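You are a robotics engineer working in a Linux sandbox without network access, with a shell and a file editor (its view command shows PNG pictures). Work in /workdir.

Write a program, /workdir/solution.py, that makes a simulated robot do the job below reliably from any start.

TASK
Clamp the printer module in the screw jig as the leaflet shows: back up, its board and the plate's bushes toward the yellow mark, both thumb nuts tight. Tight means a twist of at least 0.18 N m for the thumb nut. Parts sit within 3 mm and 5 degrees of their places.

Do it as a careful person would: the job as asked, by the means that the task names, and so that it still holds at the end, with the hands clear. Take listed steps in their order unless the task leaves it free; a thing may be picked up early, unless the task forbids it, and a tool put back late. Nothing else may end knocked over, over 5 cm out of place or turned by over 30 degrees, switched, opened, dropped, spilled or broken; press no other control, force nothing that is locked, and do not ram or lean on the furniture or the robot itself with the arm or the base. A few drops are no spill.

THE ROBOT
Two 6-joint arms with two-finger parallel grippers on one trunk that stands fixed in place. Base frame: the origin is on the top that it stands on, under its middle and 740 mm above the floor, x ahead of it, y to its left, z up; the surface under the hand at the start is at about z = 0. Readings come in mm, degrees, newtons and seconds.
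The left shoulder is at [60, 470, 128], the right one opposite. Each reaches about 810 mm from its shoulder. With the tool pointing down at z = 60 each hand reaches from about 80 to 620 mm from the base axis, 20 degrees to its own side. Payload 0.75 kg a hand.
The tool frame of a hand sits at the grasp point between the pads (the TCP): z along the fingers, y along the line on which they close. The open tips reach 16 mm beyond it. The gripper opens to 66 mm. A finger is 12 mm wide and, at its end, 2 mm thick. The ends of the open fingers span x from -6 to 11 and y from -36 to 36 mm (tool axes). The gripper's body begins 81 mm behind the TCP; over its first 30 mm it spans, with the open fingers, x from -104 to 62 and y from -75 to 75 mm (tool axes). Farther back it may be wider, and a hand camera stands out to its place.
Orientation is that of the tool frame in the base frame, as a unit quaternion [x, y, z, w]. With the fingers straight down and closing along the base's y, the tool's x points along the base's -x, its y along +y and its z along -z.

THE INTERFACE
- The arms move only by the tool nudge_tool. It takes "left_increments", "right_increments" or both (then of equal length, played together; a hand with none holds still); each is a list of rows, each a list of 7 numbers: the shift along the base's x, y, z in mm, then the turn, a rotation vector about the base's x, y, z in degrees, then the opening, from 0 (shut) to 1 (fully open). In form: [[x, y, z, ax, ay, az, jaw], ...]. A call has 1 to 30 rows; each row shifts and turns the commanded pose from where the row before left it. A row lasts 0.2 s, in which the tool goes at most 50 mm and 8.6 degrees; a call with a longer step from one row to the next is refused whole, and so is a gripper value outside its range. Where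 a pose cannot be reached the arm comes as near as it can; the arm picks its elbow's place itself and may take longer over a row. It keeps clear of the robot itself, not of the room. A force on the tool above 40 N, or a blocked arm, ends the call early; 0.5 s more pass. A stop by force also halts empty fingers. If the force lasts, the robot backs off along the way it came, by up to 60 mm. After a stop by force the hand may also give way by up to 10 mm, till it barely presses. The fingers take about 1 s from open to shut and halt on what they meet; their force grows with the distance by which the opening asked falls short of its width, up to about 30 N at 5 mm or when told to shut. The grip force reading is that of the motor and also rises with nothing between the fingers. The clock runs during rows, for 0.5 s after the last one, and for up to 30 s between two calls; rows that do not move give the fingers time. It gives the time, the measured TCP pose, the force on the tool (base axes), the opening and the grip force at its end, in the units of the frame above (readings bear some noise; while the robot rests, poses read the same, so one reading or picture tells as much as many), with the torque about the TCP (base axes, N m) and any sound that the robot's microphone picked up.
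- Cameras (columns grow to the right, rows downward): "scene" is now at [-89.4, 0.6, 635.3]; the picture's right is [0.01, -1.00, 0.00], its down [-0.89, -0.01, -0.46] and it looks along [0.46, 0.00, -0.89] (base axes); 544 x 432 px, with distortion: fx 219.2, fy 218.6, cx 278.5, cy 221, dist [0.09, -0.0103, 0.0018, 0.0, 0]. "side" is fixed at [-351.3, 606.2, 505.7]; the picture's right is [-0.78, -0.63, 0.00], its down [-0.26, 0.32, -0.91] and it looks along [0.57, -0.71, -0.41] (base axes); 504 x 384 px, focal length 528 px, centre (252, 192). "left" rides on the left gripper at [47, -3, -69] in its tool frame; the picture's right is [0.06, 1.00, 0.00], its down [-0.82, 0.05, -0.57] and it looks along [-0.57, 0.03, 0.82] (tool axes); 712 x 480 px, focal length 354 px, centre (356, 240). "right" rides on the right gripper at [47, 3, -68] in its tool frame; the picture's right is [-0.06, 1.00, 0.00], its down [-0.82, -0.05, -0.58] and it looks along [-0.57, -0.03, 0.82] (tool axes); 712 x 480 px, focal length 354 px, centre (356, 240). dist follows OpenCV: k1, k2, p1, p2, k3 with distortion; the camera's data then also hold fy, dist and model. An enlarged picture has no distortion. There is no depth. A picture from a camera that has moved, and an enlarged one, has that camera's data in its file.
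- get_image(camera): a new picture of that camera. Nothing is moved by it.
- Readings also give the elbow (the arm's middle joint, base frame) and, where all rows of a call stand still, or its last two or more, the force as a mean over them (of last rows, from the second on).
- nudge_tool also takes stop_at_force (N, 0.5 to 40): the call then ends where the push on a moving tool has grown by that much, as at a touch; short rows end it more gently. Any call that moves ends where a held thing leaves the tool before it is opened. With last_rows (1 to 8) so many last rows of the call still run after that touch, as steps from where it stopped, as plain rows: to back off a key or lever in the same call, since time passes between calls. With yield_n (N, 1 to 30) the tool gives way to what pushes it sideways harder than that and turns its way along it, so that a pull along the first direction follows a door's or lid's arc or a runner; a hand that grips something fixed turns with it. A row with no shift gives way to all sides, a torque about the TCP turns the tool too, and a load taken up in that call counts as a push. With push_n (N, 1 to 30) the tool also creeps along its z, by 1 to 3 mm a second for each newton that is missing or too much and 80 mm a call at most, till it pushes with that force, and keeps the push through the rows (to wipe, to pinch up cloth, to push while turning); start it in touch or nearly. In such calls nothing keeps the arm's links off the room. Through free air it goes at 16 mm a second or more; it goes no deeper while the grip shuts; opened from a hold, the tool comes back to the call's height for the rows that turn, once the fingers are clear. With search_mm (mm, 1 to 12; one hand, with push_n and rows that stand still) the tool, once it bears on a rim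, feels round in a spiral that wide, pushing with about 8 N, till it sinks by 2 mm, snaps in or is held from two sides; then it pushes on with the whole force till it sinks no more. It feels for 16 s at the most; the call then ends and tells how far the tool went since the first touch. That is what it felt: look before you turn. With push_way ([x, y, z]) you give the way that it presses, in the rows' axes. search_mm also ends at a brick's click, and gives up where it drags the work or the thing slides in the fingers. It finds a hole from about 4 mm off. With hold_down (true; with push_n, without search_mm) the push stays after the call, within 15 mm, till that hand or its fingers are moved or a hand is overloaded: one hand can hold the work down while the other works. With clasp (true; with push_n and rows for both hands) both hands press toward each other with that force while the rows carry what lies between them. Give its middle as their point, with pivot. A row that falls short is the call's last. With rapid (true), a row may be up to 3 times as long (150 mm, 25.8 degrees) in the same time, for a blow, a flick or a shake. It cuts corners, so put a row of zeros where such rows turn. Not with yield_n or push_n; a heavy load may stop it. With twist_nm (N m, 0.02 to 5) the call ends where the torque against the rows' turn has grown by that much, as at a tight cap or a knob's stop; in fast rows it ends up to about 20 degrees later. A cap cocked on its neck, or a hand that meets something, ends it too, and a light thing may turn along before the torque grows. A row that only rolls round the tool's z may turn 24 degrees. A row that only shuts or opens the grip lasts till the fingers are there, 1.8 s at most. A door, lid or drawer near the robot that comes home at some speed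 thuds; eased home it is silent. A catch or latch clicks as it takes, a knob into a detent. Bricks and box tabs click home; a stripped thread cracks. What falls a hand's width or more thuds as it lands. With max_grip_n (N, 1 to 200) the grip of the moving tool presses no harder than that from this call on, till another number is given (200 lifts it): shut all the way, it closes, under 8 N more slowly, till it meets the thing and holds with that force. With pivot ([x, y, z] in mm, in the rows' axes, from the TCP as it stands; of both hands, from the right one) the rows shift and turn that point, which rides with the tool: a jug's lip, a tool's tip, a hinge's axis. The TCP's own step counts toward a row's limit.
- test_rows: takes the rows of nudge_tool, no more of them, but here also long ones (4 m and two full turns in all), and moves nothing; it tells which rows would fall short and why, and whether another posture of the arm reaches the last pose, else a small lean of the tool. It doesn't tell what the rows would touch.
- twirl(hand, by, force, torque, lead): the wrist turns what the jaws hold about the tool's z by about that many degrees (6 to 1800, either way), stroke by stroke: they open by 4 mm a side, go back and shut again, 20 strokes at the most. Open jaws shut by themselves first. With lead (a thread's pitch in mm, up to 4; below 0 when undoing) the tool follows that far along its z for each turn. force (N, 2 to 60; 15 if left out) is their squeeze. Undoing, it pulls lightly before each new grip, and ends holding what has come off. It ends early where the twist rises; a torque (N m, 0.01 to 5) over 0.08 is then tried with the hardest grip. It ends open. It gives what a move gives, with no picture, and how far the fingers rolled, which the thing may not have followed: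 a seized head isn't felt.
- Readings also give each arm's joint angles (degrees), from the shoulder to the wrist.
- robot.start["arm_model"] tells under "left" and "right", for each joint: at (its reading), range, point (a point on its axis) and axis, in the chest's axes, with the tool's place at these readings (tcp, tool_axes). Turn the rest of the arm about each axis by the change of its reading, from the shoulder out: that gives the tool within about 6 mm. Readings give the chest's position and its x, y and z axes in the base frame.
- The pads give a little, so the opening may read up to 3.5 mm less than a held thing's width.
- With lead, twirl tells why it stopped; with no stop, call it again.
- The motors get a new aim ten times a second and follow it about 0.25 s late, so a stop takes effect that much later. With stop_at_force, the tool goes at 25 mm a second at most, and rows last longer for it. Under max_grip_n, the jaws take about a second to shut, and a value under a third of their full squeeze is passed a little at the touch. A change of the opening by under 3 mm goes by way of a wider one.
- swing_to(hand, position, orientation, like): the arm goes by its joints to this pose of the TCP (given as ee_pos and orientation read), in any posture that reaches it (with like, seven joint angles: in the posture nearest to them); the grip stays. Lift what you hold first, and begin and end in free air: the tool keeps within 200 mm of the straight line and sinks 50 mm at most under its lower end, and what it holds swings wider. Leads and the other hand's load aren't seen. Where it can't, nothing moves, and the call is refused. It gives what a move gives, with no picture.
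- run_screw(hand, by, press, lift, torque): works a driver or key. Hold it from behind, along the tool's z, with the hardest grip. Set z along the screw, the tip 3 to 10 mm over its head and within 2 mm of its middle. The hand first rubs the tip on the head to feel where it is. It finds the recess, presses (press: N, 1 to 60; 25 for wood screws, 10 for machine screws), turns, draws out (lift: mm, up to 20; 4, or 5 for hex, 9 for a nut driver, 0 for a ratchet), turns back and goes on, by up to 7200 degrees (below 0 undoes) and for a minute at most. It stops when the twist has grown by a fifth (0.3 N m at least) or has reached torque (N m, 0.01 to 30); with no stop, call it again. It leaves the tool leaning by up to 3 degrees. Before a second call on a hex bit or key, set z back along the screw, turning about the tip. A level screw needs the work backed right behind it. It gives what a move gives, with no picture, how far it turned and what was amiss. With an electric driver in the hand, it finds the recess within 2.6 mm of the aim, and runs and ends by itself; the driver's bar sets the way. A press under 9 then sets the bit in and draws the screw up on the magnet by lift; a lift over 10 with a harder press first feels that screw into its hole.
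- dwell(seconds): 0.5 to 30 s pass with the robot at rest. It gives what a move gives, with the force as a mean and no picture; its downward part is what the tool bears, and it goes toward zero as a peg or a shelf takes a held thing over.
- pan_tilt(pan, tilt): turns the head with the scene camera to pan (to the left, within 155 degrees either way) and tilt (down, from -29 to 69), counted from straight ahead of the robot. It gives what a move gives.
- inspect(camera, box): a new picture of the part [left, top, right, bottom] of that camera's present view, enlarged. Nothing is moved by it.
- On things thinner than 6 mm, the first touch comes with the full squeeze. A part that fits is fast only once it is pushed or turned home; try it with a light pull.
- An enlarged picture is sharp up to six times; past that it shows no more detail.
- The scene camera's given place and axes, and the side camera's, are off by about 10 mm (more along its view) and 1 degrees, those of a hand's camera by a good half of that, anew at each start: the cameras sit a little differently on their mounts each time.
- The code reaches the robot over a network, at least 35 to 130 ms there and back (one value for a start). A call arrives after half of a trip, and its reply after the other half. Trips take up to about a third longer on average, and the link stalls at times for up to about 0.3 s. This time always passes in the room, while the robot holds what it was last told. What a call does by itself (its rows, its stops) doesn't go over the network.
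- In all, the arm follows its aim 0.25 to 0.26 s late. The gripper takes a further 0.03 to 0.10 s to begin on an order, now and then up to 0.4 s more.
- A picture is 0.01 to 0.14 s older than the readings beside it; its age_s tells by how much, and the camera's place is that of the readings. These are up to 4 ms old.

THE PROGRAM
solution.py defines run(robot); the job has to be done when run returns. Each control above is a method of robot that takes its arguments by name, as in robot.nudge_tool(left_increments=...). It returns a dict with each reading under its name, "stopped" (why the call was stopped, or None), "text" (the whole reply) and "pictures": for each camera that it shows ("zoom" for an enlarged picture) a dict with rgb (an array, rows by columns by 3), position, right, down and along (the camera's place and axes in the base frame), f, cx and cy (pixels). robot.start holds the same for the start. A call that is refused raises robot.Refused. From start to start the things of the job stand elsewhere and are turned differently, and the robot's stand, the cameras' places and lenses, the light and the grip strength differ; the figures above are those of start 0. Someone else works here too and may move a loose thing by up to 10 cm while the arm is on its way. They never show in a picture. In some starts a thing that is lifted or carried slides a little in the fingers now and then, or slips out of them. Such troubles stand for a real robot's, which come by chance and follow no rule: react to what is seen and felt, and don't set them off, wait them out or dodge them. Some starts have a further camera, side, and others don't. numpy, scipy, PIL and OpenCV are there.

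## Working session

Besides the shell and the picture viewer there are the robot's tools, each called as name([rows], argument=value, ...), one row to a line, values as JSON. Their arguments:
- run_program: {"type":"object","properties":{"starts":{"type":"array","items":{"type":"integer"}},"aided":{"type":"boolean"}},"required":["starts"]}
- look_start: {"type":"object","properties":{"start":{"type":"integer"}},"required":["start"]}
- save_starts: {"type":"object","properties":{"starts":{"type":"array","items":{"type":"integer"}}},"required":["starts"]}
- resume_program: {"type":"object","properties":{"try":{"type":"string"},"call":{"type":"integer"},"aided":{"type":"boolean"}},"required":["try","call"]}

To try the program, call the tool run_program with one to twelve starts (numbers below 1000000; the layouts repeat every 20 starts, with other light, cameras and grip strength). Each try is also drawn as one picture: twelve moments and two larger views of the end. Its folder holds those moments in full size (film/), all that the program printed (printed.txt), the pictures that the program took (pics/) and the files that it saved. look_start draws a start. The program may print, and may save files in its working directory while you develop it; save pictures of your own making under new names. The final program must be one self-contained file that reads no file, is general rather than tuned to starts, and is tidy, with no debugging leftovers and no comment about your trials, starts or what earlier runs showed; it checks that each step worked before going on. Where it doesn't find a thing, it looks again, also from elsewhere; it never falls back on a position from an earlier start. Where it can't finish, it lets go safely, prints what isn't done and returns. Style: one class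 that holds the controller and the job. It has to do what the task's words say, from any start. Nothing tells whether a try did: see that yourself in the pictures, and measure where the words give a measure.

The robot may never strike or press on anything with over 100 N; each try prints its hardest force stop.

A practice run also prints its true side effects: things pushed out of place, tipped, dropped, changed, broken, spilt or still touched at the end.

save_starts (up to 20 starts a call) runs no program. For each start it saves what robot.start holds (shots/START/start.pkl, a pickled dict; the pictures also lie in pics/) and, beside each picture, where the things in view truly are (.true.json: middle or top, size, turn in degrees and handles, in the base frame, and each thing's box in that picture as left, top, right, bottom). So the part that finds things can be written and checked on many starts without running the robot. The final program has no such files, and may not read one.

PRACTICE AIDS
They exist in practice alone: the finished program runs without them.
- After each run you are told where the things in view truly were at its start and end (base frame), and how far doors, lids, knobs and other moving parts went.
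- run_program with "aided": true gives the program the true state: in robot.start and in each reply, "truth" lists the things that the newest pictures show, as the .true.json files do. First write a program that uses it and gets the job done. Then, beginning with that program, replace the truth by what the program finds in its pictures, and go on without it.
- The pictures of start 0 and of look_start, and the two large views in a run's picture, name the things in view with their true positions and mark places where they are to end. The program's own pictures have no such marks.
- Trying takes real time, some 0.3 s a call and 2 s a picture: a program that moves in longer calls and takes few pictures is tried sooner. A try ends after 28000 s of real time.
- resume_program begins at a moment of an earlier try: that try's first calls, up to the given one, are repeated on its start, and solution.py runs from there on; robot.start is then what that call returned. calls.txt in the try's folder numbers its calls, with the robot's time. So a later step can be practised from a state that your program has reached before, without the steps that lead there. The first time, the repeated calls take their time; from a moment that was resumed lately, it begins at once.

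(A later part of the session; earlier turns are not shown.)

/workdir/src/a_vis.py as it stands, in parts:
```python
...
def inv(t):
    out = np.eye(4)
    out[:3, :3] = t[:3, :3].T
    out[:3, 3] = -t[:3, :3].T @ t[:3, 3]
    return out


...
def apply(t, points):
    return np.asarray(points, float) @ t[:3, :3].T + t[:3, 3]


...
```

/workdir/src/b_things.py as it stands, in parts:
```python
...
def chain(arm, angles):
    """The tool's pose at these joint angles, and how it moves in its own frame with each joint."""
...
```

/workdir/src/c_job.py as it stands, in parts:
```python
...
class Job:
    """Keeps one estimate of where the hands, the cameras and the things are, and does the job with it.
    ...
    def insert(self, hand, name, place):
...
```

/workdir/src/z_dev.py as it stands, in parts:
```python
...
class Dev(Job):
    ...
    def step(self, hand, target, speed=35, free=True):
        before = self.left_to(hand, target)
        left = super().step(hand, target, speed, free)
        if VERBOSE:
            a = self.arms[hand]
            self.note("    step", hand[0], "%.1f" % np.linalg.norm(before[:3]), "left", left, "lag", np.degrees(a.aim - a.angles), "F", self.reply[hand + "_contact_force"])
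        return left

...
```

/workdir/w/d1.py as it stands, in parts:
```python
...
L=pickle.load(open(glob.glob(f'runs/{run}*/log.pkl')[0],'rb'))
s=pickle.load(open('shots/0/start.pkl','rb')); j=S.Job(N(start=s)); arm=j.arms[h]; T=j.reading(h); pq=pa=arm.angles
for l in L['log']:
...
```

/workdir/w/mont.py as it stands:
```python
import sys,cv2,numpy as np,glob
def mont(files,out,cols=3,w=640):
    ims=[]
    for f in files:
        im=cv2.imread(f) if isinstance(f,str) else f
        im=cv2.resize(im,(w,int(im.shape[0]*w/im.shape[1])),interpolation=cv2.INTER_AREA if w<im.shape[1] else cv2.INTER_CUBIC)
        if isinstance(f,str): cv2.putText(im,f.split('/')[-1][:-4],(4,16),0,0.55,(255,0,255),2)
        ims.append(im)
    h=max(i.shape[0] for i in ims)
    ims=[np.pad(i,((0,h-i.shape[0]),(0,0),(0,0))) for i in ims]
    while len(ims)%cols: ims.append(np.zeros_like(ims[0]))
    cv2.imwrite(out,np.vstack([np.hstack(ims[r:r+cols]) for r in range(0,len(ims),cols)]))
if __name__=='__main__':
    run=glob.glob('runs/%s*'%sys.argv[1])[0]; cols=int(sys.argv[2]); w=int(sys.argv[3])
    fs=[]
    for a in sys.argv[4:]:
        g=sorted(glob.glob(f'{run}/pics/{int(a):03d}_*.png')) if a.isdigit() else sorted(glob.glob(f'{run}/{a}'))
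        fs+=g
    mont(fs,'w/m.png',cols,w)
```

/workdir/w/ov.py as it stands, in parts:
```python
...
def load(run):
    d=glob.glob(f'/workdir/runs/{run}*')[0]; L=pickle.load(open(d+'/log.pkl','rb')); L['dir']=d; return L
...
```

```bash
cd /workdir && cut -c1-175 runs/008_start0/printed.txt | sed -n 1,210p
```

```text
[5|4]   see jig s sup 1.0 n 396 sur 0.92 [-1.07  2.1   1.15  0.66 -0.61  0.59] 
[5|4]   see jig s sup 0.67 n 331 sur 0.64 [ 1.07 -1.96  1.08 -0.31  0.53  0.58] 
[6|4]   see nest s sup 0.99 n 283 sur 0.45 [0.34 5.1  0.07 0.13 0.05 1.32] 
[7|4]   see module s sup 0.51 n 49 sur 1.4 [-0.1  18.99 -0.08  0.06  0.   -1.85] BAD
[7|4]   see module s sup 0.95 n 42 sur 0.87 [  1.55 -11.42  -0.05  -0.06   0.01  -1.54] 
[8|4]   see plate s sup 0.9 n 262 sur 0.81 [-0.64  1.58 -0.61  0.17 -0.28 -2.7 ] 
[9|4]   see nut 1 s sup 0.95 n 53 sur 0.39 [-4.69  1.28 -0.12 -0.    0.03  0.13] 
[10|4]   see nut 2 s sup 0.95 n 53 sur 0.33 [-0.14  3.7  -0.3   0.   -0.04  0.13] 
[11|10] grip left 20 -> 20.5 0.1
[12|10]   see left l sup 0.98 n 305 sur 2.37 [ 8.36 -2.53 -6.67  0.75 -0.28  0.62] 
[13|12] grip left 66 -> 65.4 0.1
[14|12]   see left l sup 0.99 n 304 sur 1.43 [ 0.36  0.04 -1.01  0.35 -0.09  0.22] 
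[15|14] grip right 20 -> 20.3 0.1
[16|14]   see right r sup 0.85 n 221 sur 1.35 [-2.48 -1.4  -2.97  0.16 -0.09 -0.46] 
[17|15] grip right 66 -> 65.9 0.0
[18|15]   see right r sup 0.87 n 232 sur 0.42 [ 0.12 -0.09 -0.18 -0.13  0.03 -0.17] 
[18|15] plan nest [169.32 152.04   0.  ] (np.float64(1.1513423590977294), 'left') (array([ 43.7, -22.9,  25. ]), array([-0.,  1., -0.]), array([ 0., -0., -1.])) 0.5s
[19|19]     step l 240.5 left [-1.14 -0.06 -0.88  0.2   0.17 -0.14] lag [ 0.27  0.02 -0.82 -0.1  -0.17 -0.15] F [-4.0, 9.3, -2.9]
[20|19]   see nest l sup 0.99 n 215 sur 1.28 [  7.23 -15.82  -0.02  -3.03  -0.57  -0.41] 
[21|21]     step l 71.0 left [ 0.12 -0.78 -1.19 -0.1  -0.   -0.13] lag [-0.11  0.11  0.14 -0.12 -0.53 -0.29] F [-0.3, -1.2, 5.6]
[22|21]   see nest l sup 0.95 n 175 sur 1.81 [-2.47  1.78  0.04 -1.15 -0.25 -0.19] 
[23|23]     step l 40.0 left [ 0.63 -0.81  0.13 -0.2  -0.02  0.11] lag [ 0.1   0.04  0.04 -0.06 -0.48  0.13] F [0.9, 0.5, 4.6]
[24|23]   see nest l sup 0.98 n 171 sur 1.16 [-0.61  0.47 -0.33 -0.52 -0.1  -0.2 ] 
[25|24]     step l 4.1 left [-0.01  0.54 -0.23 -0.12 -0.02 -0.07] lag [ 0.11 -0.1   0.32 -0.07 -0.61 -0.01] F [1.6, -1.6, 6.1]
[26|26]     step l 18.2 left [-0.47  0.28  0.13  0.26  0.13  0.32] lag [-0.06  0.07  0.03 -0.08 -0.12  0.17] F [0.1, -2.7, 4.6]
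[27|27]     step l 7.9 left [-0.6   0.27 -0.55  0.05 -0.   -0.08] lag [ 0.02  0.04  0.24 -0.12 -0.43  0.15] F [1.0, -1.6, 5.1]
[29|30] grip left 0 -> 11.5 29.5
[30|31]     step l 25.0 left [-0.21 -0.63  1.24 -0.16 -0.02 -0.  ] lag [ 0.06 -2.03 -0.91  0.1   0.33 -0.03] F [1.0, 0.8, -9.7]
[31|31]   see nest l sup 0.75 n 110 sur 0.63 [ 0.28 -0.26 -0.62 -0.62  0.17 -0.15] 
[32|34]     step l 63.0 left [ 0.99 -1.05  0.4   0.02 -0.18  0.07] lag [ 0.1  -1.77 -1.16 -0.08  0.34  0.15] F [0.3, -0.2, -9.5]
[33|37]     step l 184.8 left [ 0.63 -1.23  3.46 -0.53 -0.23  0.31] lag [ 0.16 -0.27 -1.15  0.13  0.19  0.44] F [-4.7, 16.8, -3.7]
[34|37]   see nest l sup 0.79 n 117 sur 0.55 [ 0.11 -0.2  -0.41  0.02 -0.01 -0.11] 
[34|37]   see jig l sup 0.92 n 120 sur 0.85 [-1.37  0.43 -0.82  0.27 -0.08  0.28] 
[35|39]     step l 62.1 left [-0.43 -1.04  3.33 -0.23  0.04 -0.01] lag [-0.08 -0.08 -1.71  0.02  0.71 -0.13] F [-10.7, 22.2, -6.0]
[36|39]   see nest l sup 0.78 n 115 sur 0.44 [ 0.04 -0.21 -0.3   0.04 -0.12  0.09] 
[36|39]   see jig l sup 1.0 n 196 sur 1.06 [-1.47  0.27 -0.64  0.04 -0.11 -0.13] 
[37|42]     step l 80.2 left [ 0.08  0.31  2.24 -0.17 -0.11 -0.17] lag [-0.11 -2.76  0.21  0.14 -0.33 -0.33] F [8.3, -17.3, -0.3]
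[38|42]   see nest l sup 0.76 n 107 sur 0.24 [ 0.03  0.03 -0.09 -0.09 -0.14  0.03] 
[38|42]   see jig l sup 0.0 n 0 sur 0.0 [0. 0. 0. 0. 0. 0.] BAD
[39|44]     step l 18.3 left [ 0.23 -0.59  2.93 -0.03 -0.14  0.22] lag [-0.05 -0.21 -0.21  0.05  0.05  0.1 ] F [0.8, -3.1, 3.8]
[40|44]   see nest l sup 0.78 n 105 sur 0.28 [-0.   -0.08 -0.14 -0.19 -0.03  0.02] 
[40|44]   see jig l sup 1.0 n 53 sur 0.6 [ 0.54 -0.27  0.07 -0.06 -0.06 -0.28] 
[41|46]     step l 2.3 left [ 0.28  0.98  2.01 -0.09 -0.04 -0.01] lag [ 0.08 -0.47 -0.06  0.05 -0.14  0.16] F [2.5, -4.3, 4.4]
[42|47]     step l 2.3 left [ 1.06 -0.89  1.74 -0.43 -0.16 -0.12] lag [-0.19 -2.77  0.    0.11  0.17 -0.37] F [5.8, -13.6, -3.5]
[43|48]     step l 2.2 left [ 0.41 -0.4   1.21 -0.08 -0.04 -0.01] lag [-0.13 -2.67 -0.18  0.11 -0.07 -0.2 ] F [5.6, -12.9, -1.5]
[44|49]     step l 1.3 left [-0.22  0.44 -2.55  0.03  0.07 -0.11] lag [-0.15 -2.57 -0.85  0.16 -0.   -0.35] F [-1.1, 0.9, -7.6]
[45|50]     step l 2.6 left [-0.03 -0.82  1.19  0.04 -0.16 -0.13] lag [-0.03 -0.15 -0.27 -0.    0.05 -0.12] F [1.0, -2.8, 4.5]
[46|52]     step l 1.4 left [-0.53  0.93  0.06 -0.3  -0.17  0.13] lag [ 0.17 -0.62 -0.38 -0.1  -0.3   0.02] F [-7.3, 14.7, -2.5]
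[47|53]     step l 4.1 left [ 0.2  -0.3   0.47 -0.22  0.2  -0.04] lag [ 0.04 -2.67 -0.09  0.19 -0.14 -0.01] F [10.0, -16.1, -1.9]
[48|54]     step l 3.3 left [-0.18 -0.29  0.57 -0.21  0.09 -0.06] lag [-0.15 -0.3   0.02  0.34 -0.22 -0.33] F [1.5, -2.0, 4.3]
[49|56]     step l 3.2 left [-0.31 -0.8   0.8  -0.22  0.09 -0.09] lag [-0.16 -0.24 -0.13  0.35 -0.13 -0.32] F [1.1, -3.1, 3.7]
[50|57]     step l 3.1 left [-0.53 -0.72  0.43 -0.22  0.1  -0.11] lag [-0.15 -0.25 -0.04  0.36 -0.21 -0.33] F [1.0, -2.6, 3.4]
[51|58]     step l 3.5 left [-0.42 -0.57  1.03 -0.33 -0.01 -0.02] lag [-0.14 -0.41  0.12  0.31 -0.35 -0.22] F [-0.4, -1.6, 3.6]
[52|59]     step l 2.8 left [-0.27 -0.38 -0.16  0.14 -0.23 -0.15] lag [ 0.03 -0.35 -0.13 -0.13 -0.08 -0.04] F [-0.2, -2.9, 3.3]
[53|60]     step l 4.0 left [ 0.09 -0.73  2.07 -0.25  0.26 -0.09] lag [ 0.03 -0.28 -0.31  0.27  0.15 -0.09] F [-1.0, 3.4, 0.0]
[54|62]     step l 1.9 left [-0.44 -0.03  0.57  0.    0.02  0.02] lag [-0.07 -0.26 -0.32  0.18 -0.03 -0.11] F [0.2, -0.7, 4.7]
[55|63]     step l 3.2 left [-0.23 -0.13  0.87  0.   -0.09  0.  ] lag [-0.   -0.28 -0.07  0.09 -0.03 -0.01] F [1.7, -2.9, 2.8]
[56|64]     step l 2.9 left [ 0.02  0.04  1.21 -0.01 -0.07 -0.02] lag [ 0.18 -0.32 -0.08 -0.16  0.01  0.28] F [2.2, -2.1, 3.8]
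[57|65]     step l 2.6 left [-0.14  0.11 -0.63 -0.02  0.05 -0.04] lag [ 0.17 -0.16  0.03 -0.04 -0.21  0.2 ] F [2.9, -2.7, 9.1]
[58|67]     step l 4.4 left [-0.14  0.11 -4.4  -0.02  0.05 -0.04] lag [ 0.15  0.14  0.3   0.02 -0.77 -0.25] F [-0.3, 1.4, 12.0]
[59|67]   see nest l sup 0.63 n 62 sur 0.46 [-0.01 -0.3  -0.21  0.12  0.02  0.11] 
[59|67]   see jig l sup 0.71 n 99 sur 0.45 [ 0.13  0.25  0.78  0.    0.04 -0.01] 
[59|67] sank to -0.63 -1.72 [ 0.03 -0.12 -1.72  0.11 -0.05  0.11]
[61|69] grip left 32 -> 32.8 0.0
[62|71]     step l 12.0 left [-0.94  0.66 -1.46  0.25  0.09  0.08] lag [ 0.06 -2.54 -0.93  0.05  0.32  0.15] F [-0.5, 0.8, -7.7]
[63|73]     step l 20.0 left [ 0.15  0.44 -0.96  0.13  0.19  0.12] lag [-0.04 -2.45 -1.05  0.16  0.4   0.15] F [0.5, 1.4, -6.8]
[64|74]     step l 39.9 left [ 0.13 -0.73 -1.43  0.03  0.04 -0.18] lag [-0.02 -2.3  -1.14  0.19  0.26 -0.02] F [0.1, 0.4, -7.0]
[65|75] grip left 66 -> 65.8 0.1
[66|75]   see jig l sup 0.93 n 267 sur 1.13 [-0.83  1.05 -1.47  0.17  0.2   0.05] 
[66|75]   see nest l sup 0.98 n 160 sur 0.63 [-0.09  0.24  0.84 -1.2   0.15  0.07] 
[66|75] placed nest [-0.02 -0.1  -0.4  -1.2   0.42  0.08]
[66|75] plan module [286.86 234.11  -0.  ] (np.float64(0.011138025659654356), 'left') (array([ 3.4,  2.3, 25. ]), array([-1.,  0., -0.]), array([ 0.,  0., -1.])) 0.1s
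[67|82]     step l 226.2 left [-0.93 -0.61 -1.5   0.23  0.02  0.15] lag [ 0.2  -1.59  0.1  -0.25  0.18  0.33] F [8.3, -9.5, 0.9]
[68|82]   see module l sup 0.94 n 83 sur 1.15 [-1.89  1.87  0.68  0.    0.02 -0.19] 
[69|84]     step l 67.2 left [ 0.9  -0.12 -1.97  0.04  0.29 -0.1 ] lag [-0.05  0.27 -0.12  0.03 -0.21 -0.14] F [2.2, -0.4, 5.7]
[70|84]   see module l sup 0.87 n 119 sur 0.47 [-0.23 -0.2  -0.16 -0.06 -0.1  -0.24] 
[71|86]     step l 42.1 left [-1.33 -0.39 -0.75  0.31 -0.04  0.11] lag [ 0.44  0.05  0.   -0.14 -0.1   0.76] F [2.2, -1.3, 6.3]
[72|86]   see module l sup 0.67 n 134 sur 1.02 [ 0.5   0.39 -0.55  0.07 -0.09 -0.21] 
[73|87]     step l 5.4 left [-0.21  0.69 -0.66  0.11 -0.17 -0.21] lag [ 0.28 -0.07  0.2  -0.35 -0.34  0.24] F [2.1, -1.0, 5.0]
[74|88]     step l 18.7 left [-0.47  0.46 -0.59  0.01  0.25  0.12] lag [ 0.12  0.04  0.06  0.05 -0.14  0.12] F [1.7, -1.0, 5.4]
[75|90]     step l 8.6 left [ 0.97  0.55  0.38 -0.18 -0.21  0.07] lag [-0.16 -0.17  0.18  0.09 -0.43 -0.11] F [0.6, -2.0, 5.5]
[77|92] grip left 0 -> 58.5 29.9
[78|94]     step l 25.0 left [-0.65  0.93 -0.2   0.22 -0.2   0.2 ] lag [ 0.17 -1.93 -0.82 -0.21  0.17  0.47] F [-0.4, 0.5, -8.5]
[79|94]   see module l sup 0.95 n 199 sur 1.71 [ 0.13 -1.84 -0.51 -1.99 -0.26  0.18] 
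[80|96]     step l 61.8 left [-1.02 -0.04  0.33 -0.13  0.11 -0.14] lag [ 0.2  -2.   -0.85 -0.02  0.25  0.28] F [0.1, -0.6, -8.2]
[81|99]     step l 193.8 left [ 0.63  0.54  0.91 -0.04 -0.19  0.1 ] lag [ 0.21 -0.24 -0.84 -0.3   0.23  0.37] F [-3.6, 13.6, -3.7]
[82|100]     step l 7.8 left [ 1.03  0.68  0.92  0.16  0.27 -0.07] lag [-0.05 -0.09 -0.17  0.03  0.15 -0.12] F [1.8, -2.2, 5.3]
[83|100]   see module l sup 0.95 n 192 sur 0.36 [-0.01 -0.1   0.05 -0.26  0.03  0.04] 
[83|100]   see jig l sup 0.92 n 139 sur 1.18 [ 1.04 -1.97  1.9  -0.16 -0.55 -0.07] 
[84|102]     step l 60.5 left [ 0.92  2.56 -1.79  0.48  0.02 -0.22] lag [-0.16 -2.28 -0.61 -0.08 -0.05 -0.35] F [-1.3, 1.6, -7.2]
[85|102]   see module l sup 0.95 n 200 sur 0.19 [-0.   -0.05  0.03 -0.13  0.02 -0.  ] 
[85|102]   see jig l sup 0.9 n 163 sur 1.09 [-0.8   0.57 -0.92 -0.14 -0.01 -0.3 ] 
[86|105]     step l 76.8 left [ 0.57 -0.38  2.24 -0.07  0.12 -0.05] lag [ 0.12 -0.1  -1.31 -0.02  0.65  0.05] F [-6.4, 17.1, -3.6]
[87|105]   see module l sup 0.96 n 201 sur 0.11 [-0.02 -0.02 -0.01 -0.06  0.05  0.  ] 
[87|105]   see jig l sup 0.95 n 56 sur 0.34 [ 0.08  0.32  0.08  0.02 -0.08 -0.11] 
[88|107]     step l 35.2 left [ 0.76  0.44  2.21 -0.1  -0.12 -0.04] lag [-0.13 -0.38  0.01 -0.01 -0.03 -0.03] F [1.8, -4.1, 4.4]
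[89|107]   see module l sup 0.98 n 201 sur 0.13 [ 0.01 -0.03 -0.02 -0.09  0.   -0.  ] 
[89|107]   see jig l sup 0.95 n 127 sur 0.95 [ 0.14 -0.75  0.56 -0.16  0.08  0.02] 
[90|109]     step l 2.3 left [-1.41 -0.36  0.31 -0.1   0.06 -0.05] lag [-0.01 -0.49  0.14 -0.05 -0.19  0.02] F [0.8, -3.5, 5.0]
[91|110]     step l 1.5 left [ 1.06 -0.39  1.28 -0.19 -0.02  0.27] lag [ 0.06 -2.68 -0.12  0.12 -0.09  0.15] F [6.5, -15.4, -0.8]
[92|112]     step l 1.7 left [ 0.24  1.72 -1.33  0.21  0.07 -0.12] lag [-0.16 -2.74 -0.58  0.11 -0.19 -0.03] F [1.8, -3.6, -5.1]
[93|113]     step l 2.2 left [ 0.71 -0.1   0.81  0.06 -0.09 -0.05] lag [-0.1  -2.59 -0.2  -0.    0.08 -0.22] F [5.1, -12.7, -2.0]
[94|114]     step l 1.1 left [-0.31 -0.44 -2.49 -0.1   0.05  0.21] lag [-0.09 -2.43 -0.69 -0.06 -0.07  0.  ] F [1.4, -2.6, -4.4]
[95|115]     step l 2.6 left [-0.07  0.3   0.45 -0.26 -0.1  -0.04] lag [-0.09 -0.54  0.42  0.07 -0.54  0.12] F [0.6, -1.6, 4.0]
[96|116]     step l 3.9 left [ 0.06  0.55 -0.66  0.23 -0.25 -0.14] lag [ 0.01 -0.51  0.12 -0.27 -0.24  0.18] F [1.2, -2.7, 3.3]
[97|118]     step l 4.6 left [-0.01 -0.04  1.12 -0.12  0.09 -0.11] lag [ 0.12 -0.39  0.02  0.   -0.19 -0.06] F [-1.0, 0.9, 2.6]
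[98|119]     step l 2.8 left [ 0.63  0.5   0.06 -0.03 -0.16  0.21] lag [ 0.08 -0.37  0.21 -0.08 -0.39  0.05] F [1.0, -4.0, 3.8]
[99|120]     step l 3.9 left [ 0.4   0.98 -0.26 -0.03 -0.15  0.19] lag [ 0.05 -0.46  0.43 -0.27 -0.52  0.36] F [2.7, -3.3, 4.0]
[100|122]     step l 4.3 left [-0.02  1.04 -1.42  0.03  0.11  0.08] lag [-0.03 -0.31  0.39 -0.04 -0.49  0.13] F [2.1, -5.3, 11.6]
[101|123]     step l 5.5 left [ 0.04  1.44 -5.29  0.36  0.11  0.32] lag [-0.13  0.13  0.39  0.03 -0.6   0.42] F [-1.8, 1.2, 13.4]
[102|123]   see module l sup 0.93 n 169 sur 0.57 [-0.09 -0.13  0.17 -0.27  0.19  0.06] 
[102|123]   see jig l sup 0.95 n 317 sur 0.6 [ 0.42 -0.06 -0.09 -0.05  0.18 -0.07] 
[102|123] sank to 0.28 0.61 [ 1.11  0.04  0.61 -0.07 -0.26 -0.24]
[104|126] grip left 66 -> 65.9 0.0
[105|128]     step l 12.0 left [ 0.35 -0.09  1.03 -0.23 -0.11 -0.17] lag [ 0.06 -2.85 -0.68 -0.06  0.08 -0.35] F [-0.1, 0.1, -6.4]
[106|129]     step l 20.0 left [ 0.05  0.04 -0.3   0.03 -0.04  0.22] lag [ 0.08 -2.7  -0.78 -0.11  0.19  0.07] F [-0.6, 1.9, -7.3]
[107|131]     step l 37.8 left [-0.22  0.25  0.27 -0.14  0.09  0.11] lag [ 0.03 -2.87 -0.58  0.03  0.07 -0.11] F [-0.2, 1.7, -6.4]
[108|132] grip left 66 -> 65.9 0.1
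[109|132]   see jig l sup 0.92 n 265 sur 1.07 [-0.23  0.96 -0.96  0.02 -0.13  0.06] 
[109|132]   see module l sup 0.97 n 116 sur 0.54 [-0.66 -0.84 -0.28 -0.42  0.17 -0.14] 
[109|132] placed module [-0.16 -0.85  0.76 -0.49 -0.02 -0.14]
[109|132] plan plate [ 317.88 -208.     -0.  ] (np.float64(0.05520077479127516), 'right') (array([ 0. ,  3.4, 26. ]), array([-0., -1., -0.]), array([ 0.,  0., -1.])) 0.4s
[110|137]     step l 394.9 left [ 0.56  1.12 -1.44  0.21  0.17  0.35] lag [-0.22 -1.7  -0.61 -0.07  0.1   0.35] F [0.6, -0.3, -7.6]
[111|140]     step r 159.6 left [ 0.78 -1.97 -1.   -0.05  0.09 -0.15] lag [-0.23 -0.15 -0.61  0.2  -0.35 -0.36] F [-6.6, -5.8, -1.7]
[112|140]   see plate r sup 0.96 n 205 sur 2.55 [18.14  5.91 -2.63 -1.34 -4.88  5.36] 
[113|142]     step r 73.4 left [-0.12  1.13 -0.1   0.02 -0.07 -0.04] lag [ 0.15 -0.04  0.   -0.21 -0.34 -0.02] F [1.4, 1.3, 4.1]
[114|142]   see plate r sup 0.88 n 260 sur 1.35 [ 1.06  0.2   1.29 -0.59 -0.02 -0.15] 
[115|144]     step r 40.1 left [-1.13 -0.5  -0.65 -0.05  0.01  0.13] lag [ 0.13 -0.19 -0.52  0.14 -0.45  0.13] F [-6.6, -5.9, 0.1]
[116|144]   see plate r sup 0.03 n 8 sur 0.08 [ 0.07 -0.03 -0.03  0.    0.01 -0.01] BAD
the plate is not where it was
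[117|146]     step r 55.4 left [ 1.6  -0.09 -0.56  0.06 -0.11 -0.09] lag [-0.03 -1.94 -0.77  0.1   0.07  0.07] F [-0.1, 0.2, -6.3]
[118|149]     step r 206.3 left [ 0.21  0.04 -0.87 -0.07  0.15 -0.18] lag [-0.12 -1.54 -0.7   0.08  0.17  0.33] F [0.0, 0.2, -6.5]
[121|150]   see plate s sup 0.93 n 261 sur 0.77 [ 5.57  1.    0.15  0.03 -0.21 -2.76] 
[122|150]   see nut 1 s sup 0.95 n 53 sur 0.27 [-2.74  1.19 -0.1  -0.    0.03  0.12] 
[123|150]   see nut 2 s sup 0.91 n 49 sur 0.2 [-1.49 -0.78 -0.19  0.   -0.03 -0.34] 
[123|150] plan plate [ 240.63 -167.56    0.01] (np.float64(0.04647363800720865), 'right') (array([ 0. ,  3.4, 26. ]), array([-0., -1., -0.]), array([ 0.,  0., -1.])) 0.5s
[124|156]     step r 226.0 left [-0.68  0.11 -0.13 -0.25  0.2   0.4 ] lag [ 0.15  0.05 -0.89  0.13 -0.06 -0.47] F [-3.4, -8.4, -2.4]
[125|156]   see plate r sup 0.94 n 216 sur 0.98 [ 1.8   0.51 -1.51 -0.29 -0.29 -0.1 ] 
[126|158]     step r 68.3 left [-0.04 -0.25  0.32 -0.2   0.24 -0.01] lag [-0.2   0.06 -0.16 -0.07  0.15 -0.4 ] F [0.8, 1.6, 4.4]
[127|158]   see plate r sup 0.86 n 259 sur 0.94 [ 0.46  0.66  0.8  -0.26 -0.06 -0.14] 
[128|160]     step r 39.7 left [ 0.07  0.13  0.22  0.33 -0.18  0.18] lag [-0.15 -0.24 -0.52  0.19 -0.52 -0.53] F [-5.9, -7.6, 0.9]
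[129|160]   see plate r sup 0.86 n 329 sur 1.35 [ 0.52  0.04  1.   -0.33 -0.11 -0.08] 
[130|161]     step r 3.0 left [-0.53 -1.13 -0.65  0.02 -0.02  0.04] lag [-0.16 -0.25  0.33  0.18 -0.48 -0.46] F [0.3, 2.0, 4.3]
[131|163]     step r 1.4 left [ 0.02 -0.15 -0.33 -0.14  0.05 -0.2 ] lag [-0.16 -1.78  0.04  0.14 -0.23 -0.24] F [4.9, 9.4, -2.9]
[132|164]     step r 18.3 left [-0.58 -0.23 -0.71 -0.21 -0.02  0.19] lag [-0.02 -0.01  0.1  -0.02 -0.27  0.26] F [1.0, 1.7, 5.0]
[133|166]     step r 8.7 left [-0.4   0.17 -0.43 -0.12 -0.06  0.29] lag [ 0.24  0.01  0.07 -0.32 -0.29  0.2 ] F [1.7, 1.9, 4.0]
[135|168] grip right 0 -> 31.3 29.8
[136|170]     step r 25.0 left [0.24 0.06 0.56 0.05 0.01 0.04] lag [-0.11 -1.92 -0.73  0.03  0.25 -0.15] F [-0.2, 0.2, -7.6]
[137|170]   see plate r sup 0.79 n 304 sur 0.54 [ 0.25 -0.05  0.73 -0.26 -0.03  0.  ] 
[138|172]     step r 61.3 left [ 0.61  0.6   0.28 -0.02 -0.02 -0.19] lag [-0.13 -1.76 -0.93  0.    0.31  0.03] F [-1.2, 0.9, -7.2]
[139|176]     step r 234.4 left [ 0.26  1.22  3.88  0.62 -0.04  0.22] lag [ 0.07 -0.36 -0.96 -0.06  0.12 -0.03] F [-4.8, -22.5, -5.3]
[140|176]   see plate r sup 0.78 n 284 sur 0.4 [ 0.08  0.17 -0.14 -0.15  0.05  0.04] 
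[140|176]   see jig r sup 0.9 n 179 sur 2.29 [-2.59  5.3   1.84 -0.02  0.13  0.32] 
[141|180]     step r 110.8 left [ 0.16  0.11  0.98  0.04 -0.22 -0.12] lag [-0.07 -2.32  0.06 -0.03 -0.27 -0.17] F [2.7, 14.2, 0.4]
[142|180]   see plate r sup 0.67 n 271 sur 0.25 [ 0.15 -0.01 -0.06 -0.05  0.04 -0.05] 
[142|180]   see jig r sup 0.93 n 203 sur 2.04 [ 2.81 -1.12 -3.1  -0.03 -0.73 -0.36] 
[143|183]     step r 78.3 left [ 0.85  0.01  1.54 -0.01  0.02 -0.11] lag [-0.21 -0.11 -1.25 -0.14  0.55 -0.3 ] F [-6.7, -16.5, -3.6]
[144|183]   see plate r sup 0.75 n 294 sur 0.32 [ 0.02 -0.08  0.08 -0.18  0.09  0.03] 
[144|183]   see jig r sup 0.74 n 80 sur 1.12 [-1.44  0.07  1.34  0.03  0.19 -0.06] 
[145|184]     step r 5.4 left [-0.4   0.18  2.96  0.18  0.08  0.18] lag [-0.22 -0.36 -0.12 -0.01 -0.01 -0.09] F [0.3, 3.1, 3.8]
[146|184]   see plate r sup 0.75 n 295 sur 0.17 [ 0.05 -0.02  0.03 -0.09  0.05  0.02] 
[146|184]   see jig r sup 0.73 n 75 sur 0.5 [-0.26  0.26  0.08  0.02 -0.04 -0.04] 
[147|186]     step r 2.0 left [ 0.53  0.59  3.03  0.28 -0.32 -0.26] lag [-0.18 -0.63 -0.11 -0.03 -0.17  0.02] F [1.1, 4.6, 3.6]
[148|187]     step r 3.1 left [-0.99 -1.5   0.67 -0.07  0.01  0.06] lag [-0.13 -2.95 -0.44 -0.17 -0.28  0.09] F [0.0, 0.8, -6.0]
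[149|188]     step r 1.9 left [-1.02 -1.25 -0.11 -0.3   0.12  0.07] lag [-0.08 -2.71  0.12 -0.18  0.06  0.07] F [6.2, 16.6, -1.5]
[150|190]     step r 1.6 left [ 0.16  1.8   1.05  0.16  0.02 -0.02] lag [-0.05 -2.42 -0.6  -0.1   0.57  0.1 ] F [8.1, 17.5, -0.7]
[151|191]     step r 2.1 left [-0.66 -0.02  0.82  0.16  0.01 -0.05] lag [-0.01 -0.42 -0.73  0.22  0.22  0.18] F [-6.8, -16.5, -2.7]
[152|192]     step r 1.1 left [ 0.83 -0.09  0.8   0.06 -0.33  0.06] lag [ 0.02 -2.78  0.06 -0.13 -0.28  0.1 ] F [5.8, 13.5, -2.3]
[153|193]     step r 4.0 left [-0.5   0.06 -3.69  0.05  0.12  0.08] lag [ 0.01 -2.67  0.53 -0.02 -0.81  0.01] F [6.3, 16.0, 0.3]
[154|193]   see plate r sup 0.76 n 294 sur 0.07 [ 0.02 -0.01  0.01 -0.04  0.02 -0.  ] 
[154|193]   see jig r sup 0.8 n 79 sur 0.6 [ 0.34 -0.07 -0.29  0.02 -0.24 -0.  ] 
[154|193] sank to 14.46 14.77 [-0.19  0.59 14.77  0.11  0.06 -0.09]
[155|195]     step r 5.8 left [-0.21 -0.03 -0.4  -0.18 -0.02  0.02] lag [ 0.07 -2.53 -1.03  0.05  0.53 -0.23] F [1.4, 3.1, -5.5]
[156|195]   see plate r sup 0.75 n 297 sur 0.04 [ 0.   -0.    0.   -0.02  0.01 -0.01] 
[156|195]   see jig r sup 0.71 n 77 sur 0.59 [-0.29  0.21 -0.15  0.03  0.03  0.08] 
[157|197]     step r 5.5 left [ 0.43  0.54  2.78  0.3  -0.26 -0.11] lag [ 0.13 -0.52 -0.04 -0.27 -0.22 -0.07] F [-1.5, -4.2, 2.1]
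[158|198]     step r 2.9 left [ 0.47  0.15  1.84  0.19 -0.04 -0.11] lag [ 0.07 -2.81 -0.12 -0.12 -0.18  0.14] F [4.7, 11.6, -2.7]
[159|199]     step r 1.9 left [-0.12 -1.45 -1.25 -0.27  0.18 -0.13] lag [-0.01 -2.68 -0.7  -0.06 -0.09  0.19] F [-1.0, -1.9, -6.7]
[160|201]     step r 1.9 left [ 1.22  0.2  -0.6   0.08 -0.16  0.09] lag [-0.22 -2.62  0.    0.02  0.21  0.05] F [7.2, 16.7, -1.0]
[161|202]     step r 1.4 left [ 0.82  0.6  -0.49  0.08 -0.16  0.1 ] lag [-0.17 -2.52 -0.09 -0.27 -0.34 -0.36] F [2.3, 6.9, -3.3]
[162|203]     step r 1.1 left [-0.84 -0.21  0.11 -0.16  0.3   0.01] lag [-0.18 -0.2  -1.13  0.05  0.15 -0.34] F [-5.0, -12.2, -0.4]
[163|204]     step r 3.5 left [-0.08  0.07  1.5  -0.04 -0.03  0.06] lag [-0.15 -0.33 -0.25  0.08  0.11 -0.37] F [-0.7, -2.8, 2.4]
[164|206]     step r 1.9 left [-0.2  -0.13  0.2  -0.03 -0.03  0.09] lag [-0.12 -0.34  0.01  0.05 -0.15 -0.42] F [1.6, 3.1, 4.1]
[165|207]     step r 3.2 left [-0.21 -0.07  0.04 -0.15 -0.13 -0.09] lag [-0.03 -0.26 -0.1  -0.14 -0.04 -0.21] F [0.9, 1.6, 4.8]
[166|208]     step r 3.4 left [ 0.2   0.2   1.43 -0.02  0.1   0.2 ] lag [ 0.05 -0.26 -0.37 -0.06  0.19 -0.17] F [2.7, 4.8, 4.7]
[167|209]     step r 2.0 left [ 0.2   0.1  -1.97 -0.02  0.1   0.2 ] lag [-0.   -0.13 -0.3   0.21 -0.37 -0.56] F [-3.6, -12.2, 2.2]
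[168|211]     step r 5.4 left [ 0.12 -0.02 -4.92 -0.25  0.33  0.12] lag [-0.1   0.24 -0.02  0.34 -0.36 -0.55] F [3.4, 8.7, 16.4]
[169|211]   see plate r sup 0.66 n 262 sur 0.74 [ 0.22 -0.04  0.15 -0.03 -0.43 -0.03] 
[169|211]   see jig r sup 0.97 n 74 sur 0.95 [ 0.42  0.19  0.46  0.02 -0.29 -0.2 ] 
[169|211] sank to -0.08 -0.38 [-0.31 -0.19 -0.38  0.31 -0.05 -0.07]
[171|213] grip right 52 -> 52.3 0.0
[172|215]     step r 12.0 left [ 0.99 -0.14 -1.45 -0.01 -0.26 -0.07] lag [-0.04 -2.64 -0.72 -0.15  0.07 -0.01] F [-0.4, -0.3, -6.8]
[173|217]     step r 20.0 left [-0.08  0.1  -0.73 -0.02  0.08  0.05] lag [-0.05 -2.59 -0.84 -0.08  0.23 -0.08] F [0.9, 1.6, -5.2]
[174|218]     step r 10.0 left [-0.08 -0.06  0.36  0.11  0.1   0.08] lag [-0.1  -2.72 -0.75  0.06  0.19 -0.22] F [0.7, -0.3, -6.2]
[175|219] grip right 66 -> 66.1 0.0
[176|219]   see jig r sup 0.96 n 47 sur 0.8 [-0.62 -0.31 -0.29  0.02  0.18 -0.1 ] 
[176|219]   see plate r sup 0.9 n 248 sur 0.34 [ 0.04 -0.01  0.34 -0.6  -0.28 -0.03] 
[176|219] placed plate [-0.29 -0.23  0.01 -0.32 -0.35 -0.09]
[176|219] plan nut 1 [364.91 -40.01  -0.  ] (inf, None) None 1.7s
Traceback (most recent call last):
  File "solution.py", line 1072, in run
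    job.work()
    ~~~~~~~~^^
  File "solution.py", line 976, in work
    self.install(name)
    ~~~~~~~~~~~~^^^^^^
  File "solution.py", line 943, in install
    place = inv(jig) @ place
            ~~~~~~~~~^~~~~~~
ValueError: matmul: Input operand 1 does not have enough dimensions (has 0, gufunc core with signature (n?,k),(k,m?)->(n?,m?) requires 1)
```

```bash
cd /workdir && cat > w/e2.py <<'E'
import sys; sys.path.insert(0,'w')
from ov import *
s=pickle.load(open('shots/0/start.pkl','rb')); j=S.Job(N(start=s))
R=[]
for run in sys.argv[1:]:
  for l in load(run)['log']:
    if 'hand' not in l or l['r']['stopped'] or l['opts']: continue
    h=l['hand']; arm=j.arms[h]; T,J=S.chain(arm,l['q']); r=l['r']
    F=T[:3,:3].T@np.array(r[h+'_contact_force']); M=T[:3,:3].T@np.array(r[h+'_torque'])
    tau=J[:3].T@F/1000+J[3:].T@M
    wrist=S.apply(T@S.inv(arm.tool),arm.points[4]); rr=np.hypot(*(wrist-arm.points[1])[:2])
    R.append(dict(n=l['n'],h=h,q=np.degrees(l['q']),dq=np.degrees(l['q']-l['q0']),lag=np.degrees(l['aim']-l['q']),da=np.degrees(l['aim']-l['aim0']),tau=tau,r=rr))
G=lambda k:np.array([r[k] for r in R])
lag,tau,dq,rr,q=G('lag'),G('tau'),G('dq'),G('r'),G('q')
for k in range(6):
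    A=np.c_[tau[:,k],np.ones(len(R)),rr/1000]; x=np.linalg.lstsq(A,lag[:,k],rcond=None)[0]; print(k,x,(A@x-lag[:,k]).std(), 'only tau', np.polyfit(tau[:,k],lag[:,k],1))
ims=[]
for k in range(6):
    im=np.full((420,640,3),255,np.uint8); lo,hi=tau[:,k].min(),tau[:,k].max()
    X=lambda d:int(320+np.arcsinh(d/0.2)*50); Y=lambda t:int(400-(t-lo)/(hi-lo)*380)
    for d in(-10,-1,-.2,0,.2,1,10): cv2.line(im,(X(d),0),(X(d),420),(200,200,200),1); cv2.putText(im,str(d),(X(d),415),0,.4,(0,0,0))
    for t in np.linspace(lo,hi,6): cv2.putText(im,'%.2f'%t,(0,Y(t)),0,.4,(0,0,0))
    for i in range(len(R)): c=np.clip((rr[i]-300)/280,0,1); cv2.circle(im,(X(dq[i,k]),Y(tau[i,k])),3,(int(255*(1-c)),0,int(255*c)),-1)
    ims.append(im)
mont(ims,'w/m.png',3,640)
E
python3 w/e2.py 008
```

```text
0 [-0.15  0.12 -0.3 ] 0.11223033942682083 only tau [-0.14 -0.01]
1 [-0.29  0.25 -3.01] 0.7891150422202645 only tau [-0.29 -1.09]
2 [-0.13 -0.25 -0.2 ] 0.26824476767439587 only tau [-0.13 -0.35]
3 [-0.15  0.    0.01] 0.14264343733754573 only tau [-0.15  0.  ]
4 [ 0.02 -0.21  0.35] 0.2803879388455172 only tau [ 0.02 -0.06]
5 [-2.24  0.12 -0.34] 0.21827169959831988 only tau [-2.24 -0.03]
```

View /workdir/w/m.png

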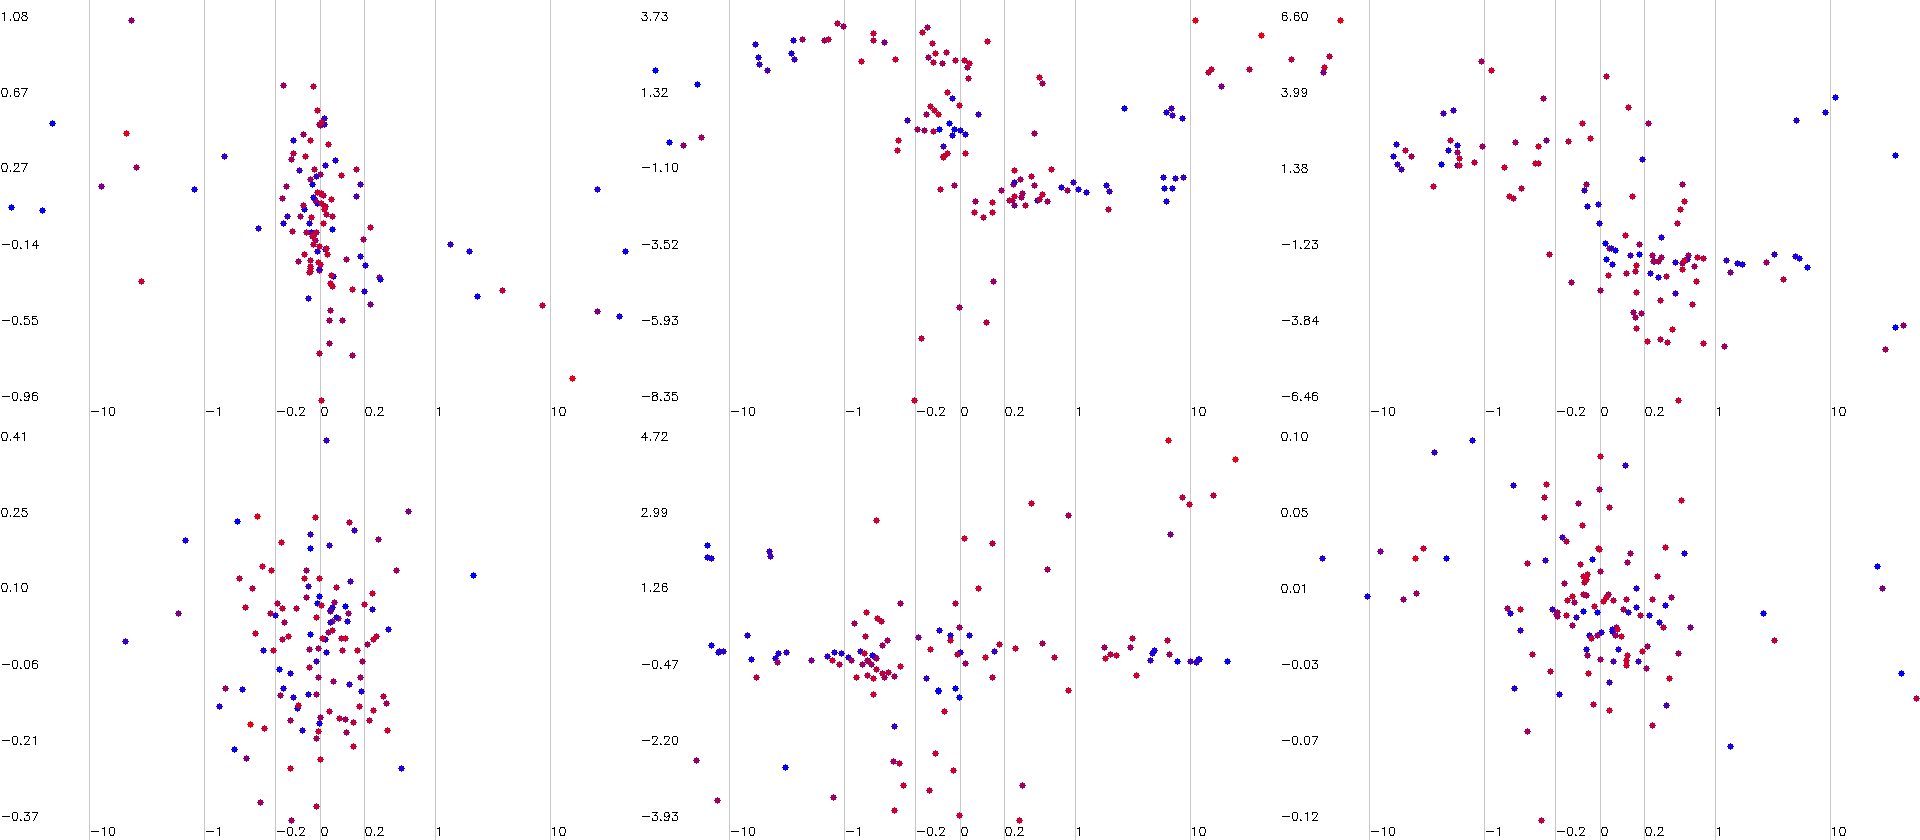

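```bash
cd /workdir && sed -i 's|tau=J\[:3\].T@F/1000+J\[3:\].T@M|tau=J[:3].T@F/1000+J[3:].T@M; tau=np.r_[(J[:3].T@F/1000)[:3],(J[3:].T@M)[3:]]|' w/e2.py && cat >> w/e2.py <<'E'
ims=[]
for k in range(6):
    v=lag[:,k]
    im=np.full((420,640,3),255,np.uint8); lo,hi=v.min(),v.max()
    X=lambda d:int(320+np.arcsinh(d/0.2)*50); Y=lambda t:int(400-(t-lo)/(hi-lo)*380)
    for d in(-10,-1,-.2,0,.2,1,10): cv2.line(im,(X(d),0),(X(d),420),(200,200,200),1); cv2.putText(im,str(d),(X(d),415),0,.4,(0,0,0))
    for t in np.linspace(lo,hi,6): cv2.putText(im,'%.2f'%t,(0,Y(t)),0,.4,(0,0,0))
    for i in range(len(R)): c=np.clip((rr[i]-300)/280,0,1); cv2.circle(im,(X(dq[i,k]),Y(v[i])),3,(int(255*(1-c)),0,int(255*c)),-1)
    ims.append(im)
mont(ims,'w/m.png',3,640)
for k in range(6):
    A=np.c_[tau,np.ones(len(R)),rr/1000]; x=np.linalg.lstsq(A,lag[:,k],rcond=None)[0]; print(k,x,(A@x-lag[:,k]).std())
E
python3 w/e2.py 008
```

```text
0 [-0.15  0.12 -0.3 ] 0.11196795822846779 only tau [-0.15 -0.01]
1 [-0.26  0.19 -2.92] 0.7891322272078756 only tau [-0.27 -1.11]
2 [-0.12 -0.28 -0.16] 0.2621242422205459 only tau [-0.12 -0.35]
3 [-0.47 -0.    0.01] 0.14004401657759494 only tau [-0.47  0.  ]
4 [-0.65 -0.07  0.1 ] 0.2241922303635797 only tau [-0.65 -0.03]
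5 [-2.27  0.12 -0.34] 0.21795721168866738 only tau [-2.26 -0.03]
0 [-0.15 -0.01  0.   -0.14 -0.08 -0.02  0.14 -0.33] 0.11074761458844316
1 [-0.21 -0.56  0.36 -1.33  0.35  0.98  0.25 -2.93] 0.3639962966237035
2 [ 0.07 -0.09 -0.08 -0.14 -0.21  0.55 -0.25 -0.18] 0.23788472044018077
3 [-0.02  0.    0.   -0.41  0.15 -0.85 -0.03  0.05] 0.1346538746047292
4 [-0.11  0.03 -0.01 -0.17 -0.45 -0.63 -0.09  0.11] 0.21808177351447974
5 [-0.12 -0.01 -0.02  0.29 -0.3  -2.47  0.18 -0.44] 0.20756260262861376
```

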